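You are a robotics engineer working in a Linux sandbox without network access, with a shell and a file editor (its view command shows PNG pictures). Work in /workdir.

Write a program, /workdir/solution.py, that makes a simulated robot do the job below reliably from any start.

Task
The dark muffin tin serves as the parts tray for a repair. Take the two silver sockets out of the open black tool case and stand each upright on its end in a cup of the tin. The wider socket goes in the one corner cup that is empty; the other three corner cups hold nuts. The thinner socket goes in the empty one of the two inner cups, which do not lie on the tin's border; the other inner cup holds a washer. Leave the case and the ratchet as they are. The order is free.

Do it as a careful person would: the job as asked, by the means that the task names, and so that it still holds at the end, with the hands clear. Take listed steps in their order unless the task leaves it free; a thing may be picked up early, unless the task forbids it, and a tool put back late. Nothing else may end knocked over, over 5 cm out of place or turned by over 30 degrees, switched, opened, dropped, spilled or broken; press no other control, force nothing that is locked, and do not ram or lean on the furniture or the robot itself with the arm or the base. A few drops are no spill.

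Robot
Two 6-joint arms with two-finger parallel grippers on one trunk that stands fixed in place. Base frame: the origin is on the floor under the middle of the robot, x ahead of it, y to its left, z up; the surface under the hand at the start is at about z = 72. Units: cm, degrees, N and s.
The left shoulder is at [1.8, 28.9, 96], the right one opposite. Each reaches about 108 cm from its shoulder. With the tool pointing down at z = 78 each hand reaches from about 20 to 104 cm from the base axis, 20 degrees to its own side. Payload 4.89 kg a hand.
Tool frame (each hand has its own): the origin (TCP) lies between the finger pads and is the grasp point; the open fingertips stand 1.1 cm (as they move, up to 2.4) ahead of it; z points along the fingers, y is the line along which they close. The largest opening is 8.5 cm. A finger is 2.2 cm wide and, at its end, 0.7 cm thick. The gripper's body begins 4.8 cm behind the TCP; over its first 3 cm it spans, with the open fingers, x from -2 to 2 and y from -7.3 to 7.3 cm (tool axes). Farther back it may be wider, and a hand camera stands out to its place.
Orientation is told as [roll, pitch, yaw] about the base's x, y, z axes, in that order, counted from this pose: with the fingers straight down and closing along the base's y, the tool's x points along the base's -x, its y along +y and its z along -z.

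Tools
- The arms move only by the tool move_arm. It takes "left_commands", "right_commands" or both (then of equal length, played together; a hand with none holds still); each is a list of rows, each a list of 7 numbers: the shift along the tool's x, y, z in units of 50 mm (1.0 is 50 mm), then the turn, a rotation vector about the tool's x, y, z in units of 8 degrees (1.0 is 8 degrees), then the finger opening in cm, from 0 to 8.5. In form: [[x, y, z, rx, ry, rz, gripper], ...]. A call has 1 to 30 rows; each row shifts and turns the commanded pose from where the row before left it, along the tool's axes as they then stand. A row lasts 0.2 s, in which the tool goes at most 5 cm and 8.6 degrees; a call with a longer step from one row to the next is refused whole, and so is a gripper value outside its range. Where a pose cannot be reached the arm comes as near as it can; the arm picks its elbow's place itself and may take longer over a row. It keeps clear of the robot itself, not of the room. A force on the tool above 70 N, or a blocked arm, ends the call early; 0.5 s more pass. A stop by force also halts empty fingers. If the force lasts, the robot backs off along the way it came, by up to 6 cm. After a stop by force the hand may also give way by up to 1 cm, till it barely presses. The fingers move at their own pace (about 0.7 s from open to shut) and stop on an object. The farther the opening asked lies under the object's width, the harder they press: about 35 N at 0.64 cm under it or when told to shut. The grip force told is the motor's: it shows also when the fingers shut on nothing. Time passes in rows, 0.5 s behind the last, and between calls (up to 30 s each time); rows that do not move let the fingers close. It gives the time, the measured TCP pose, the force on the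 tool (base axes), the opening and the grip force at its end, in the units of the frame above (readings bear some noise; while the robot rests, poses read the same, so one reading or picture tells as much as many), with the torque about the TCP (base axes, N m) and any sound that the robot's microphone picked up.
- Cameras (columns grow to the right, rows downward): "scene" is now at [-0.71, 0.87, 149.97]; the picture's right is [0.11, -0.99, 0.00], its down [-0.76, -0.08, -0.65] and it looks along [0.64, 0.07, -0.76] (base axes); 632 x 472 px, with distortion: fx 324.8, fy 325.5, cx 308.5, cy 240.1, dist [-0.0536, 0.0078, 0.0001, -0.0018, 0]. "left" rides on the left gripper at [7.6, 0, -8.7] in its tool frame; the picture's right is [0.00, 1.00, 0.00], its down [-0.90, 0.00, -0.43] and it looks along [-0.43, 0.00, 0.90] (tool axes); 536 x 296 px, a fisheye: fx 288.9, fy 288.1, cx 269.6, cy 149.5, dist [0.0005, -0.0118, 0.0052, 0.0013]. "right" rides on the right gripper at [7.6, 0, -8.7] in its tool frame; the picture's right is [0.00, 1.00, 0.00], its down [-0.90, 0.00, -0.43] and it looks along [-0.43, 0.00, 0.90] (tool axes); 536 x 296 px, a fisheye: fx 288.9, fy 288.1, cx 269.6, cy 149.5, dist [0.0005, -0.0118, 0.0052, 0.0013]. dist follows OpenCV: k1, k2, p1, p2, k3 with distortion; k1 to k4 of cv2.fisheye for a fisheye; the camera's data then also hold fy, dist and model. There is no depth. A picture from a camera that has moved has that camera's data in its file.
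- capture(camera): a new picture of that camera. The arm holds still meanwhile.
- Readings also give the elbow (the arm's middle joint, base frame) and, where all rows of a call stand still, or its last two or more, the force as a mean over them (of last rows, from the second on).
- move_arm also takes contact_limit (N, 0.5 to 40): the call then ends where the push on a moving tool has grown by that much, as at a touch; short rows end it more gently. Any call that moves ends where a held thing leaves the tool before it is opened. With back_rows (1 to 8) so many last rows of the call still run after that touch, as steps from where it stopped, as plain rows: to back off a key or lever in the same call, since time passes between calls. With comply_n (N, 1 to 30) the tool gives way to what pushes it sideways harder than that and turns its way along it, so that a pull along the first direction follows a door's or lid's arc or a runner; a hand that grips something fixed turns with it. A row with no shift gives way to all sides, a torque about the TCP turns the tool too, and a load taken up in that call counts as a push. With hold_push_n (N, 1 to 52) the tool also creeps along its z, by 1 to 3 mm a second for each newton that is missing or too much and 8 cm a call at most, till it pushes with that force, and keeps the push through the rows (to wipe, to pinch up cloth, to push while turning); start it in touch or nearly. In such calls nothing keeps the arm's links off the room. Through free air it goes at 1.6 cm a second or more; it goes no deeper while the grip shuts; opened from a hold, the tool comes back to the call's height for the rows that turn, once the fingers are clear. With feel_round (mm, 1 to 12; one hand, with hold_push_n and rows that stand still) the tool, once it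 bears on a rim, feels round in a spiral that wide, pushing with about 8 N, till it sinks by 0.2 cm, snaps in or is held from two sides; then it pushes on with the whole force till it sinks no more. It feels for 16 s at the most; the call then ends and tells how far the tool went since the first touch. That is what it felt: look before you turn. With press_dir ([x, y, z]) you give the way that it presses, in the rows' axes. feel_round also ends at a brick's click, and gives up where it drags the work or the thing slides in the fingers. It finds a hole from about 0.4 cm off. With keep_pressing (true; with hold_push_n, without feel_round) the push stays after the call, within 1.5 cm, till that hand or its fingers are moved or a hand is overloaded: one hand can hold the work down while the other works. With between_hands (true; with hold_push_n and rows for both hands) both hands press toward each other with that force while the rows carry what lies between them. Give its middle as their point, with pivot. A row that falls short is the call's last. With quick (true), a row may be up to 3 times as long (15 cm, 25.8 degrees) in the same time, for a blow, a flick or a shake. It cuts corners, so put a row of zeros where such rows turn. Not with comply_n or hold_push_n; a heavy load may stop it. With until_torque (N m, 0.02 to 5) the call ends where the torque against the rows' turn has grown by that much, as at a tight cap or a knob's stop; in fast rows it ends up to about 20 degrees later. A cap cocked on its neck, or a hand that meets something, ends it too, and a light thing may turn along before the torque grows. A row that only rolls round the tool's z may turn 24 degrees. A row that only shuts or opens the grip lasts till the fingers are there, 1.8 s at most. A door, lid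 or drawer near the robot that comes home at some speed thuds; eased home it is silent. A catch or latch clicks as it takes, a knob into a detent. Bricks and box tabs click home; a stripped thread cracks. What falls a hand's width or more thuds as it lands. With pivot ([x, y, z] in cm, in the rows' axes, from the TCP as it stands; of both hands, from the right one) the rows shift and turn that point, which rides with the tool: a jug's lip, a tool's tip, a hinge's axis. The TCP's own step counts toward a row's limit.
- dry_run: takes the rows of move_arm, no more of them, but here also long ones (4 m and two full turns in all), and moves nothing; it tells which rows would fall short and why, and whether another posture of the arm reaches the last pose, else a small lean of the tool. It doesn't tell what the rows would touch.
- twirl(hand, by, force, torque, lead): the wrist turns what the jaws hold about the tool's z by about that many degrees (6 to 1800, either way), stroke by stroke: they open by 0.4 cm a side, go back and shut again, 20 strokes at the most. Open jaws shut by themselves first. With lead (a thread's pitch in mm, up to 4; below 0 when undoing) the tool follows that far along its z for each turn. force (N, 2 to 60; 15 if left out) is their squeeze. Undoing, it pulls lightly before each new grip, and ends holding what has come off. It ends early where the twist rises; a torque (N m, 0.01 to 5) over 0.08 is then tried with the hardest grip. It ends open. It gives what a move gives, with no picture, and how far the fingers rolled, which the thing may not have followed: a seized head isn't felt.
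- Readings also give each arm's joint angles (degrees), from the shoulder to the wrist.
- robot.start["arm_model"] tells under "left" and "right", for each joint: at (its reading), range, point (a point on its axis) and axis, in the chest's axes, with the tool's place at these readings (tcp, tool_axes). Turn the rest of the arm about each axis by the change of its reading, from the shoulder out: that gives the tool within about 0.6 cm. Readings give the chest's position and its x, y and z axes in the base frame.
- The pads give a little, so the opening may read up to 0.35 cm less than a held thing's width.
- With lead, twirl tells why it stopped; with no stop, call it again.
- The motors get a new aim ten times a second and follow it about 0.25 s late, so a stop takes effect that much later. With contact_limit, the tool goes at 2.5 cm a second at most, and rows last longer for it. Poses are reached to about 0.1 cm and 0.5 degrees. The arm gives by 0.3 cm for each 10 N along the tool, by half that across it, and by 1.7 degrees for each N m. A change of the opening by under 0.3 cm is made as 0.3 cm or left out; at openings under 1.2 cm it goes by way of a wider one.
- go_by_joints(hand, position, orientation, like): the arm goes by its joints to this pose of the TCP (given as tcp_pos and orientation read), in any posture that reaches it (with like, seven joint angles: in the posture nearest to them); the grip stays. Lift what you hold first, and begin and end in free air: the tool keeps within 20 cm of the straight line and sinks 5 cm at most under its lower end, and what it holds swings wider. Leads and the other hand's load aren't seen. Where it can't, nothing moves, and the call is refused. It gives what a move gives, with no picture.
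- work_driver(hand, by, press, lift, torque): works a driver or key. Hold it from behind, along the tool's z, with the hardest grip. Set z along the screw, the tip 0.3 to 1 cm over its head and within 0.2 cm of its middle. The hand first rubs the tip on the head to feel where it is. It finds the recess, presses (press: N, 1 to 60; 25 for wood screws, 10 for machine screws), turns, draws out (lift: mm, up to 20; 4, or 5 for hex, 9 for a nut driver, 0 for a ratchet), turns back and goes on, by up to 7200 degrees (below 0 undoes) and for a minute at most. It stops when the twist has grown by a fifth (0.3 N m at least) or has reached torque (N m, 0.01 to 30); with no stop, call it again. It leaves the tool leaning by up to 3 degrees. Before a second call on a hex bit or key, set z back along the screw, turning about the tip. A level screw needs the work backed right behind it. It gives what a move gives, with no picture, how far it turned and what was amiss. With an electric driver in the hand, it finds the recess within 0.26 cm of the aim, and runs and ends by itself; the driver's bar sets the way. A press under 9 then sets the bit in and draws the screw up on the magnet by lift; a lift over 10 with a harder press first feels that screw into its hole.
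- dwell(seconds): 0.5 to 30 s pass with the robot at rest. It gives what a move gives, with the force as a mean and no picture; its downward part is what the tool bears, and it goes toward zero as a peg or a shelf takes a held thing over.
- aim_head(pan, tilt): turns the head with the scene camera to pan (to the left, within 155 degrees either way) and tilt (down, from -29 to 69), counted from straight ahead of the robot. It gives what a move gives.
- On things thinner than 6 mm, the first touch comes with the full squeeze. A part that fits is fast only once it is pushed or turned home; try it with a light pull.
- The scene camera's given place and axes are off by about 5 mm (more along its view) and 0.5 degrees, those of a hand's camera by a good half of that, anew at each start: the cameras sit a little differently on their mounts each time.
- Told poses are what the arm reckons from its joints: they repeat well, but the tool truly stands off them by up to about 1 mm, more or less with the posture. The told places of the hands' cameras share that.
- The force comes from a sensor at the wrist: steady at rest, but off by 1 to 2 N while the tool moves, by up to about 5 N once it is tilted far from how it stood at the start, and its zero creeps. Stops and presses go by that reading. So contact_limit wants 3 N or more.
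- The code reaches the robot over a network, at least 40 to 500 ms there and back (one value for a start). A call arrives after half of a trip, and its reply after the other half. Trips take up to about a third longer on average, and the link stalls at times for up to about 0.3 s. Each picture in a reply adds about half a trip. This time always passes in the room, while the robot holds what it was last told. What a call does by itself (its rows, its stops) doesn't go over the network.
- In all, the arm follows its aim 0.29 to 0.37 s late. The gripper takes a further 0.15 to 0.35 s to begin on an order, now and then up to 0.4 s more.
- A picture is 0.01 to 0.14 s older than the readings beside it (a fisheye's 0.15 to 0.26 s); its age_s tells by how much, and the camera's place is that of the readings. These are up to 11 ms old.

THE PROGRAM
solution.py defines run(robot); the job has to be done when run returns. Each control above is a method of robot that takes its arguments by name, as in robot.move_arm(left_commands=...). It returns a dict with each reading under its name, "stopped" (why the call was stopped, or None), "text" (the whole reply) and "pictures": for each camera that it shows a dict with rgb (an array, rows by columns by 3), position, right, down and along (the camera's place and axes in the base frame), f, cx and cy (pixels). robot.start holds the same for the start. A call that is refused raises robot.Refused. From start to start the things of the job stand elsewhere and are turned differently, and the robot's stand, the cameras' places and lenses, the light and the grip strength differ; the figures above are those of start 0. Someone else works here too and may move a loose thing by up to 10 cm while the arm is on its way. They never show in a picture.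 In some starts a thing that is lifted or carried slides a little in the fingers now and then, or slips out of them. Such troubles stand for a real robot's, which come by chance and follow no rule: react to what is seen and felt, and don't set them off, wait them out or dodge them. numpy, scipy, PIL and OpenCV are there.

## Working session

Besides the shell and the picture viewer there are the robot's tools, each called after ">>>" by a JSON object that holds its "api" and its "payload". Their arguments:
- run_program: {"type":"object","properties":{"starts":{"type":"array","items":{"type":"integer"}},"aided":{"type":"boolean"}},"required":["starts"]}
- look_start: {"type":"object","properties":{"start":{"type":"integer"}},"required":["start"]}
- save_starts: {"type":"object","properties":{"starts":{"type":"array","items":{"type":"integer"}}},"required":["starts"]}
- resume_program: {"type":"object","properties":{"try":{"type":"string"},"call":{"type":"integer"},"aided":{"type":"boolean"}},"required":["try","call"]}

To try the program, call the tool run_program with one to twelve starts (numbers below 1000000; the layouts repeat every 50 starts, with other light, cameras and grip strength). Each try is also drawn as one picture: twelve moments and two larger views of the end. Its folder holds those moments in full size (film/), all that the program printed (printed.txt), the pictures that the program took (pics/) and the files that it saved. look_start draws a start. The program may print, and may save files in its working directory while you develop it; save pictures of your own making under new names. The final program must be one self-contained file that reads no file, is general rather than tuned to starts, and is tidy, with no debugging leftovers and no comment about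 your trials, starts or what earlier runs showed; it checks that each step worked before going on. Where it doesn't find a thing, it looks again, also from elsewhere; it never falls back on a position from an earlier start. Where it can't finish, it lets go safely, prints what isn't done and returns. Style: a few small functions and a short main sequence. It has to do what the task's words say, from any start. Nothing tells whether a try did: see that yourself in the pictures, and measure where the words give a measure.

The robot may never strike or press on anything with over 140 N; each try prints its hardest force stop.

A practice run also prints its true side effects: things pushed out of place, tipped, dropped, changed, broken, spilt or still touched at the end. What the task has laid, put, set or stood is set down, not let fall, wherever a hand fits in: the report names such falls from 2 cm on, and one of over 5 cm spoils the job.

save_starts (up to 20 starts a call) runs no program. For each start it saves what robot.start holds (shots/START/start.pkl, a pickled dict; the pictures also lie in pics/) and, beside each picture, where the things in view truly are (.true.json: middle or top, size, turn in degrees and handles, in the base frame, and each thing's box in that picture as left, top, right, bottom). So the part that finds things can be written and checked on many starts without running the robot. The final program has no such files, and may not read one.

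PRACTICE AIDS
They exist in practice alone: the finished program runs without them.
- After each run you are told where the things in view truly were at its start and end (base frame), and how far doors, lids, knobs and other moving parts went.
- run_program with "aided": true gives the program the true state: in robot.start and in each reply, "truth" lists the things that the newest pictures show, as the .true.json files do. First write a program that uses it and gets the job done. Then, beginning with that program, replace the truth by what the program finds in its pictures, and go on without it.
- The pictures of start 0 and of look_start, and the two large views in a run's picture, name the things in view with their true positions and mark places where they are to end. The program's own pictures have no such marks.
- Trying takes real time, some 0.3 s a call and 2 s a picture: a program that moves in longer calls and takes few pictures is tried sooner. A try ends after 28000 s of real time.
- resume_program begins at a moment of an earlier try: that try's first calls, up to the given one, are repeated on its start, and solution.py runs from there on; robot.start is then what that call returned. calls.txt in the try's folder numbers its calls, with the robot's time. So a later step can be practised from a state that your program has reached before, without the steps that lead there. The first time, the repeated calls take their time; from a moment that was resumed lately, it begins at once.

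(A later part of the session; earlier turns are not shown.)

>>> {"api": "run_program", "payload": {"starts": [150,151,152,153,154,155,156,157,158,159,160,161]}}

```text
start 150: the program ran to its end; ended at 320 s after 101 calls; force stops 0; side effects: none; picture: runs/022_start150/film.png
truly, at the start (base frame, cm): socket middle [73.4, -2.2, 74.1], turned -151.0 degrees; muffin tin top [71.7, -17.0, 72.4], turned -90.0 degrees; socket middle [90.0, 7.0, 74.1], turned -151.0 degrees; muffin tin top [80.0, -25.0, 72.4], turned -90.0 degrees; tool case middle [80.9, 11.2, 74.2], turned -151.0 degrees; ratchet middle [80.0, 12.9, 74.4], turned -151.0 degrees; tool case lid middle [89.3, -4.0, 88.3], turned to 100.0 degrees (shut 0.0, open 100.0); nut middle [71.7, -41.0, 72.8], turned -90.0 degrees; muffin tin middle [80.0, -29.0, 73.6], turned -90.0 degrees; washer middle [80.0, -33.0, 72.5], turned -90.0 degrees; nut middle [88.3, -17.0, 72.8], turned -90.0 degrees
truly, at the end (base frame, cm): socket middle [71.6, -17.2, 73.7], turned -71.0 degrees; muffin tin top [71.7, -17.1, 72.4], turned -90.0 degrees; socket middle [79.9, -25.0, 73.7], turned -174.0 degrees; muffin tin top [80.0, -25.1, 72.4], turned -90.0 degrees; tool case middle [80.9, 11.2, 74.2], turned -151.0 degrees; ratchet middle [80.0, 12.9, 74.4], turned -151.0 degrees
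truly, parts that move: tool case lid turns from 0 (shut) to 100 (open) degrees: 100 at the start, 100 to 100 on the way, 100 at the end; test page button slides from 0 (shut) to 2 (open) mm: -0 at the start, -0 to -0 on the way, -0 at the end
Looking again: the wide socket is not in the fingers.
The wide socket stands in its cup.
The thin socket stands in its cup.

start 151: the program ran to its end; ended at 241 s after 75 calls; force stops 0; side effects: none; picture: runs/022_start151/film.png
truly, at the start (base frame, cm): socket middle [93.5, 0.7, 74.1], turned -98.0 degrees; muffin tin top [71.7, -17.0, 72.4], turned -90.0 degrees; socket middle [96.2, 19.5, 74.1], turned -98.0 degrees; muffin tin top [80.0, -25.0, 72.4], turned -90.0 degrees; tool case middle [87.3, 14.8, 74.2], turned -98.0 degrees; ratchet middle [85.4, 15.0, 74.4], turned -98.0 degrees; nut middle [71.7, -41.0, 72.8], turned -90.0 degrees; muffin tin middle [80.0, -29.0, 73.6], turned -90.0 degrees; washer middle [80.0, -33.0, 72.5], turned -90.0 degrees; nut middle [88.3, -41.0, 72.8], turned -90.0 degrees; nut middle [88.3, -17.0, 72.8], turned -90.0 degrees
truly, at the end (base frame, cm): socket middle [71.5, -17.0, 73.7], turned -117.0 degrees; muffin tin top [71.6, -17.0, 72.4], turned -90.0 degrees; socket middle [80.0, -25.0, 73.7], turned -98.0 degrees; muffin tin top [80.0, -25.0, 72.4], turned -90.0 degrees; tool case middle [87.3, 14.8, 74.2], turned -98.0 degrees; ratchet middle [85.4, 15.0, 74.4], turned -98.0 degrees
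truly, parts that move: tool case lid turns from 0 (shut) to 100 (open) degrees: 100 at the start, 100 to 100 on the way, 100 at the end; test page button slides from 0 (shut) to 2 (open) mm: -0 at the start, -0 to -0 on the way, -0 at the end; paper tray slides from 0 (shut) to 225 (open) mm: 0 at the start, 0 to 0 on the way, 0 at the end; scanner lid turns from 0 (shut) to 80 (open) degrees: -0 at the start, -0 to -0 on the way, -0 at the end; copy button slides from 0 (shut) to 2 (open) mm: -0 at the start, -0 to -0 on the way, -0 at the end
The wide socket stands in its cup.
The thin socket stands in its cup.

start 152: the program ran to its end; ended at 226 s after 83 calls; force stops 0; side effects: none; picture: runs/022_start152/film.png
truly, at the start (base frame, cm): socket middle [95.6, 16.2, 74.1], turned 3.0 degrees; muffin tin top [66.7, -17.0, 72.4], turned -90.0 degrees; socket middle [76.6, 15.3, 74.1], turned 3.0 degrees; muffin tin top [75.0, -25.0, 72.4], turned -90.0 degrees; tool case middle [82.9, 7.5, 74.2], turned 3.0 degrees; ratchet middle [83.0, 5.6, 74.4], turned 3.0 degrees; muffin tin middle [75.0, -29.0, 73.6], turned -90.0 degrees; washer middle [75.0, -33.0, 72.5], turned -90.0 degrees; nut middle [66.7, -41.0, 72.8], turned -90.0 degrees; nut middle [83.3, -17.0, 72.8], turned -90.0 degrees; printer cable middle [72.7, 54.3, 72.3]
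truly, at the end (base frame, cm): socket middle [66.5, -17.0, 73.7], turned 64.0 degrees; muffin tin top [66.6, -17.0, 72.4], turned -90.0 degrees; socket middle [74.9, -25.1, 73.7], turned 3.0 degrees; muffin tin top [74.9, -25.0, 72.4], turned -90.0 degrees; tool case middle [82.9, 7.5, 74.2], turned 3.0 degrees; ratchet middle [83.0, 5.6, 74.4], turned 3.0 degrees
truly, parts that move: tool case lid turns from 0 (shut) to 100 (open) degrees: 100 at the start, 100 to 100 on the way, 100 at the end; test page button slides from 0 (shut) to 2 (open) mm: -0 at the start, -0 to -0 on the way, -0 at the end; paper tray slides from 0 (shut) to 225 (open) mm: 0 at the start, 0 to 0 on the way, 0 at the end
The wide socket stands in its cup.
The thin socket stands in its cup.

start 153: the program ran to its end; ended at 228 s after 73 calls; force stops 0; side effects: none; picture: runs/022_start153/film.png
truly, at the start (base frame, cm): socket middle [89.2, -4.5, 74.1], turned -91.0 degrees; muffin tin top [71.7, -17.0, 72.4], turned -90.0 degrees; socket middle [89.6, 14.5, 74.1], turned -91.0 degrees; muffin tin top [80.0, -25.0, 72.4], turned -90.0 degrees; tool case middle [81.4, 8.8, 74.2], turned -91.0 degrees; ratchet middle [79.5, 8.8, 74.4], turned -91.0 degrees; tool case lid middle [98.8, 8.3, 88.3], turned to 100.0 degrees (shut 0.0, open 100.0); printer cable middle [77.7, 54.3, 72.3]; nut middle [71.7, -41.0, 72.8], turned -90.0 degrees; charging cable middle [93.7, 43.7, 72.3]; test page button middle [102.8, 52.0, 86.5], slid to -0.0 (shut 0.0, open 0.2); muffin tin middle [80.0, -29.0, 73.6], turned -90.0 degrees; washer middle [80.0, -33.0, 72.5], turned -90.0 degrees; phone charger middle [95.0, 57.0, 73.4], turned -70.0 degrees
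truly, at the end (base frame, cm): socket middle [71.8, -16.8, 73.7], turned -90.0 degrees; muffin tin top [71.7, -16.9, 72.4], turned -90.0 degrees; socket middle [79.9, -24.8, 73.7], turned -96.0 degrees; muffin tin top [80.0, -25.0, 72.4], turned -90.0 degrees; tool case middle [81.4, 8.8, 74.2], turned -91.0 degrees; ratchet middle [79.5, 8.8, 74.4], turned -91.0 degrees
truly, parts that move: tool case lid turns from 0 (shut) to 100 (open) degrees: 100 at the start, 100 to 100 on the way, 100 at the end; test page button slides from 0 (shut) to 2 (open) mm: -0 at the start, -0 to -0 on the way, -0 at the end
The wide socket stands in its cup.
The thin socket stands in its cup.

start 154: the program ran to its end; ended at 238 s after 85 calls; force stops 0; side effects: none; picture: runs/022_start154/film.png
truly, at the start (base frame, cm): socket middle [66.6, 30.3, 74.1], turned 94.0 degrees; muffin tin top [66.7, -17.0, 72.4], turned -90.0 degrees; socket middle [67.8, 11.3, 74.1], turned 94.0 degrees; muffin tin top [75.0, -25.0, 72.4], turned -90.0 degrees; tool case middle [75.5, 17.7, 74.2], turned 94.0 degrees; ratchet middle [77.4, 17.9, 74.4], turned 94.0 degrees; tool case lid middle [58.1, 16.6, 88.3], turned to 100.0 degrees (shut 0.0, open 100.0); muffin tin middle [75.0, -29.0, 73.6], turned -90.0 degrees; washer middle [75.0, -33.0, 72.5], turned -90.0 degrees; nut middle [66.7, -41.0, 72.8], turned -90.0 degrees; nut middle [83.3, -41.0, 72.8], turned -90.0 degrees; printer cable middle [72.7, 54.3, 72.3]; nut middle [83.3, -17.0, 72.8], turned -90.0 degrees; charging cable middle [88.7, 43.7, 72.3]; poker set box middle [105.0, -30.5, 81.6], turned -88.0 degrees; photo frames box middle [105.0, -30.5, 77.1], turned -92.0 degrees
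truly, at the end (base frame, cm): socket middle [66.6, -16.9, 73.7], turned 164.0 degrees; muffin tin top [66.7, -17.0, 72.4], turned -90.0 degrees; socket middle [74.8, -25.0, 73.7], turned 92.0 degrees; muffin tin top [75.0, -25.0, 72.4], turned -90.0 degrees; tool case middle [75.5, 17.7, 74.2], turned 94.0 degrees; ratchet middle [77.4, 17.9, 74.4], turned 94.0 degrees
truly, parts that move: tool case lid turns from 0 (shut) to 100 (open) degrees: 100 at the start, 100 to 100 on the way, 100 at the end; test page button slides from 0 (shut) to 2 (open) mm: -0 at the start, -0 to -0 on the way, -0 at the end
The wide socket stands in its cup.
The thin socket stands in its cup.

start 155: the program ran to its end; ended at 237 s after 83 calls; force stops 0; side effects: none; picture: runs/022_start155/film.png
truly, at the start (base frame, cm): muffin tin top [71.7, -12.0, 72.4], turned -90.0 degrees; muffin tin top [80.0, -20.0, 72.4], turned -90.0 degrees; tool case middle [83.2, 15.2, 74.2], turned 94.0 degrees; ratchet middle [85.1, 15.3, 74.4], turned 94.0 degrees; tool case lid middle [65.8, 14.1, 88.3], turned to 100.0 degrees (shut 0.0, open 100.0); nut middle [71.7, -36.0, 72.8], turned -90.0 degrees; muffin tin middle [80.0, -24.0, 73.6], turned -90.0 degrees; washer middle [80.0, -28.0, 72.5], turned -90.0 degrees; nut middle [88.3, -12.0, 72.8], turned -90.0 degrees; nut middle [88.3, -36.0, 72.8], turned -90.0 degrees
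truly, at the end (base frame, cm): socket middle [71.6, -12.0, 73.7], turned -166.0 degrees; muffin tin top [71.6, -12.1, 72.4], turned -90.0 degrees; socket middle [79.8, -20.0, 73.7], turned 93.0 degrees; muffin tin top [80.0, -20.1, 72.4], turned -90.0 degrees; tool case middle [83.2, 15.2, 74.2], turned 94.0 degrees; ratchet middle [85.1, 15.3, 74.4], turned 94.0 degrees
truly, parts that move: tool case lid turns from 0 (shut) to 100 (open) degrees: 100 at the start, 100 to 100 on the way, 100 at the end; test page button slides from 0 (shut) to 2 (open) mm: -0 at the start, -0 to -0 on the way, -0 at the end
The wide socket stands in its cup.
The thin socket stands in its cup.

start 156: the program ran to its end; ended at 317 s after 98 calls; force stops 0; side effects: none; picture: runs/022_start156/film.png
truly, at the start (base frame, cm): socket middle [93.8, 17.7, 74.1], turned -20.0 degrees; muffin tin top [66.7, -12.0, 72.4], turned -90.0 degrees; socket middle [76.0, 24.1, 74.1], turned -20.0 degrees; muffin tin top [75.0, -20.0, 72.4], turned -90.0 degrees; tool case middle [78.8, 14.5, 74.2], turned -20.0 degrees; ratchet middle [78.1, 12.7, 74.4], turned -20.0 degrees; tool case lid middle [84.7, 30.9, 88.3], turned to 100.0 degrees (shut 0.0, open 100.0); charging cable middle [88.7, 48.7, 72.3]; muffin tin middle [75.0, -24.0, 73.6], turned -90.0 degrees; printer cable middle [72.7, 59.3, 72.3]; nut middle [66.7, -36.0, 72.8], turned -90.0 degrees; test page button middle [97.8, 57.0, 86.5], slid to -0.0 (shut 0.0, open 0.2); washer middle [75.0, -28.0, 72.5], turned -90.0 degrees; nut middle [83.3, -12.0, 72.8], turned -90.0 degrees; phone charger middle [90.0, 62.0, 73.4], turned -70.0 degrees
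truly, at the end (base frame, cm): socket middle [66.4, -12.0, 73.7], turned 4.0 degrees; muffin tin top [66.4, -11.9, 72.4], turned -90.0 degrees; socket middle [75.2, -19.8, 73.7], turned -22.0 degrees; muffin tin top [74.8, -19.9, 72.4], turned -90.0 degrees; tool case middle [78.8, 14.5, 74.2], turned -20.0 degrees; ratchet middle [78.1, 12.7, 74.4], turned -20.0 degrees
truly, parts that move: tool case lid turns from 0 (shut) to 100 (open) degrees: 100 at the start, 100 to 100 on the way, 100 at the end; test page button slides from 0 (shut) to 2 (open) mm: -0 at the start, -0 to -0 on the way, -0 at the end
Looking again: the wide socket is not in the fingers.
The wide socket stands in its cup.
The thin socket stands in its cup.

start 157: the program ran to its end; ended at 322 s after 103 calls; force stops 0; side effects: none; picture: runs/022_start157/film.png
truly, at the start (base frame, cm): socket middle [76.2, 2.6, 74.1], turned -133.0 degrees; muffin tin top [71.7, -12.0, 72.4], turned -90.0 degrees; socket middle [89.1, 16.5, 74.1], turned -133.0 degrees; muffin tin top [80.0, -20.0, 72.4], turned -90.0 degrees; tool case middle [79.1, 17.7, 74.2], turned -133.0 degrees; ratchet middle [77.8, 19.0, 74.4], turned -133.0 degrees; nut middle [71.7, -36.0, 72.8], turned -90.0 degrees; tool case lid middle [91.9, 5.8, 88.3], turned to 100.0 degrees (shut 0.0, open 100.0); muffin tin middle [80.0, -24.0, 73.6], turned -90.0 degrees; washer middle [80.0, -28.0, 72.5], turned -90.0 degrees; nut middle [88.3, -36.0, 72.8], turned -90.0 degrees; printer cable middle [77.7, 59.3, 72.3]; charging cable middle [93.7, 48.7, 72.3]; nut middle [88.3, -12.0, 72.8], turned -90.0 degrees
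truly, at the end (base frame, cm): socket middle [71.6, -12.1, 73.7], turned -130.0 degrees; muffin tin top [71.7, -12.0, 72.4], turned -90.0 degrees; socket middle [80.0, -20.1, 73.7], turned -65.0 degrees; muffin tin top [80.0, -20.0, 72.4], turned -90.0 degrees; tool case middle [79.1, 17.7, 74.2], turned -133.0 degrees; ratchet middle [77.8, 19.0, 74.4], turned -133.0 degrees
truly, parts that move: tool case lid turns from 0 (shut) to 100 (open) degrees: 100 at the start, 100 to 100 on the way, 100 at the end; test page button slides from 0 (shut) to 2 (open) mm: -0 at the start, -0 to -0 on the way, -0 at the end
Looking again: the wide socket is not in the fingers.
The wide socket stands in its cup.
The thin socket stands in its cup.

start 158: the program ran to its end; ended at 205 s after 73 calls; force stops 0; side effects: none; picture: runs/022_start158/film.png
truly, at the start (base frame, cm): socket middle [97.3, -3.1, 74.1], turned -95.0 degrees; muffin tin top [71.7, -17.0, 72.4], turned -90.0 degrees; socket middle [99.0, 15.8, 74.1], turned -95.0 degrees; muffin tin top [80.0, -25.0, 72.4], turned -90.0 degrees; tool case middle [90.4, 10.7, 74.2], turned -95.0 degrees; ratchet middle [88.5, 10.8, 74.4], turned -95.0 degrees; nut middle [71.7, -41.0, 72.8], turned -90.0 degrees; muffin tin middle [80.0, -29.0, 73.6], turned -90.0 degrees; washer middle [80.0, -33.0, 72.5], turned -90.0 degrees; nut middle [88.3, -41.0, 72.8], turned -90.0 degrees; nut middle [88.3, -17.0, 72.8], turned -90.0 degrees
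truly, at the end (base frame, cm): socket middle [71.8, -17.0, 73.7], turned -137.0 degrees; muffin tin top [71.9, -16.9, 72.4], turned -91.0 degrees; socket middle [79.9, -25.0, 73.7], turned -98.0 degrees; muffin tin top [80.1, -25.0, 72.4], turned -91.0 degrees; tool case middle [90.4, 10.7, 74.2], turned -95.0 degrees; ratchet middle [88.5, 10.8, 74.4], turned -95.0 degrees
truly, parts that move: tool case lid turns from 0 (shut) to 100 (open) degrees: 100 at the start, 100 to 100 on the way, 100 at the end; test page button slides from 0 (shut) to 2 (open) mm: -0 at the start, -0 to -0 on the way, -0 at the end; paper tray slides from 0 (shut) to 225 (open) mm: 0 at the start, 0 to 0 on the way, 0 at the end; scanner lid turns from 0 (shut) to 80 (open) degrees: -0 at the start, -0 to -0 on the way, -0 at the end
The wide socket stands in its cup.
The thin socket stands in its cup.

start 159: the program ran to its end; ended at 1169 s after 339 calls; force stops 0; side effects: none; picture: runs/022_start159/film.png
truly, at the start (base frame, cm): socket middle [70.7, 31.2, 74.1], turned 84.0 degrees; muffin tin top [71.7, -17.0, 72.4], turned -90.0 degrees; socket middle [68.6, 12.4, 74.1], turned 84.0 degrees; muffin tin top [80.0, -25.0, 72.4], turned -90.0 degrees; tool case middle [77.3, 17.4, 74.2], turned 84.0 degrees; ratchet middle [79.2, 17.2, 74.4], turned 84.0 degrees; tool case lid middle [60.0, 19.3, 88.3], turned to 100.0 degrees (shut 0.0, open 100.0); muffin tin middle [80.0, -29.0, 73.6], turned -90.0 degrees; nut middle [71.7, -41.0, 72.8], turned -90.0 degrees; washer middle [80.0, -33.0, 72.5], turned -90.0 degrees; printer cable middle [77.7, 54.3, 72.3]; nut middle [88.3, -17.0, 72.8], turned -90.0 degrees; test page button middle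 [102.8, 52.0, 86.5], slid to -0.0 (shut 0.0, open 0.2); charging cable middle [93.7, 43.7, 72.3]; phone charger middle [95.0, 57.0, 73.4], turned -70.0 degrees
truly, at the end (base frame, cm): socket middle [71.6, -17.0, 73.7], turned 59.0 degrees; muffin tin top [71.6, -17.1, 72.4], turned -90.0 degrees; socket middle [79.7, -25.1, 73.7], turned 83.0 degrees; muffin tin top [80.0, -25.1, 72.4], turned -90.0 degrees; tool case middle [77.3, 17.4, 74.2], turned 84.0 degrees; ratchet middle [79.2, 17.2, 74.4], turned 84.0 degrees
truly, parts that move: tool case lid turns from 0 (shut) to 100 (open) degrees: 100 at the start, 100 to 100 on the way, 100 at the end; test page button slides from 0 (shut) to 2 (open) mm: -0 at the start, -0 to -0 on the way, -0 at the end; scanner lid turns from 0 (shut) to 80 (open) degrees: -0 at the start, -0 to -0 on the way, -0 at the end; paper tray slides from 0 (shut) to 225 (open) mm: 0 at the start, 0 to 0 on the way, 0 at the end; copy button slides from 0 (shut) to 2 (open) mm: -0 at the start, -0 to -0 on the way, -0 at the end
Looking again: the wide socket has slipped.
Looking again: the left hand did not arrive (stopped in row 4 (left hand): the held thing left the tool; the commanded pose is now the measured one).
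Looking again: the wide socket is not in the fingers.
Looking again: the wide socket is not seen to stand in its cup.
Looking again: the right hand did not arrive (stopped in row 4 (right hand): the held thing left the tool; the commanded pose is now the measured one).
Looking again: the wide socket has slipped.
Looking again: the wide socket has slipped.
Looking again: the wide socket has slipped.
The wide socket stands in its cup.
The thin socket stands in its cup.

start 160: the program ran to its end; ended at 378 s after 110 calls; force stops 0; side effects: none; picture: runs/022_start160/film.png
truly, at the start (base frame, cm): socket middle [85.1, 26.6, 74.1], turned 22.0 degrees; muffin tin top [66.7, -17.0, 72.4], turned -90.0 degrees; socket middle [67.4, 19.6, 74.1], turned 22.0 degrees; muffin tin top [75.0, -25.0, 72.4], turned -90.0 degrees; tool case middle [75.9, 14.2, 74.2], turned 22.0 degrees; ratchet middle [76.6, 12.5, 74.4], turned 22.0 degrees; tool case lid middle [69.5, 30.4, 88.3], turned to 100.0 degrees (shut 0.0, open 100.0); muffin tin middle [75.0, -29.0, 73.6], turned -90.0 degrees; washer middle [75.0, -33.0, 72.5], turned -90.0 degrees; nut middle [66.7, -41.0, 72.8], turned -90.0 degrees; nut middle [83.3, -17.0, 72.8], turned -90.0 degrees
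truly, at the end (base frame, cm): socket middle [66.7, -16.9, 73.7], turned 62.0 degrees; muffin tin top [66.7, -17.0, 72.4], turned -90.0 degrees; socket middle [74.8, -25.0, 73.7], turned -8.0 degrees; muffin tin top [75.0, -25.0, 72.4], turned -90.0 degrees; tool case middle [75.9, 14.2, 74.2], turned 22.0 degrees; ratchet middle [76.6, 12.5, 74.4], turned 22.0 degrees; tool case lid middle [69.5, 30.4, 88.3], turned to 100.0 degrees (shut 0.0, open 100.0)
truly, parts that move: tool case lid turns from 0 (shut) to 100 (open) degrees: 100 at the start, 100 to 100 on the way, 100 at the end; test page button slides from 0 (shut) to 2 (open) mm: -0 at the start, -0 to -0 on the way, -0 at the end; paper tray slides from 0 (shut) to 225 (open) mm: 0 at the start, 0 to 0 on the way, 0 at the end; scanner lid turns from 0 (shut) to 80 (open) degrees: -0 at the start, -0 to -0 on the way, -0 at the end
Looking again: the thin socket is not in the fingers.
The wide socket stands in its cup.
The thin socket stands in its cup.

start 161: the program ran to its end; ended at 287 s after 99 calls; force stops 0; side effects: none; picture: runs/022_start161/film.png
truly, at the start (base frame, cm): socket middle [91.0, 23.8, 74.1], turned 21.0 degrees; muffin tin top [71.7, -17.0, 72.4], turned -90.0 degrees; socket middle [73.3, 16.9, 74.1], turned 21.0 degrees; muffin tin top [80.0, -25.0, 72.4], turned -90.0 degrees; tool case middle [81.8, 11.5, 74.2], turned 21.0 degrees; ratchet middle [82.5, 9.8, 74.4], turned 21.0 degrees; nut middle [71.7, -41.0, 72.8], turned -90.0 degrees; muffin tin middle [80.0, -29.0, 73.6], turned -90.0 degrees; washer middle [80.0, -33.0, 72.5], turned -90.0 degrees; nut middle [88.3, -41.0, 72.8], turned -90.0 degrees
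truly, at the end (base frame, cm): socket middle [71.6, -17.1, 73.7], turned 62.0 degrees; muffin tin top [71.7, -17.0, 72.4], turned -90.0 degrees; socket middle [79.9, -25.0, 73.7], turned 21.0 degrees; muffin tin top [80.0, -25.0, 72.4], turned -90.0 degrees; tool case middle [81.8, 11.5, 74.2], turned 21.0 degrees; ratchet middle [82.5, 9.8, 74.4], turned 21.0 degrees
truly, parts that move: tool case lid turns from 0 (shut) to 100 (open) degrees: 100 at the start, 100 to 100 on the way, 100 at the end; test page button slides from 0 (shut) to 2 (open) mm: -0 at the start, -0 to -0 on the way, -0 at the end; paper tray slides from 0 (shut) to 225 (open) mm: 0 at the start, 0 to 0 on the way, 0 at the end; scanner lid turns from 0 (shut) to 80 (open) degrees: -0 at the start, -0 to -0 on the way, -0 at the end
Looking again: the thin socket is not as it was seen before.
The wide socket stands in its cup.
The thin socket stands in its cup.
```

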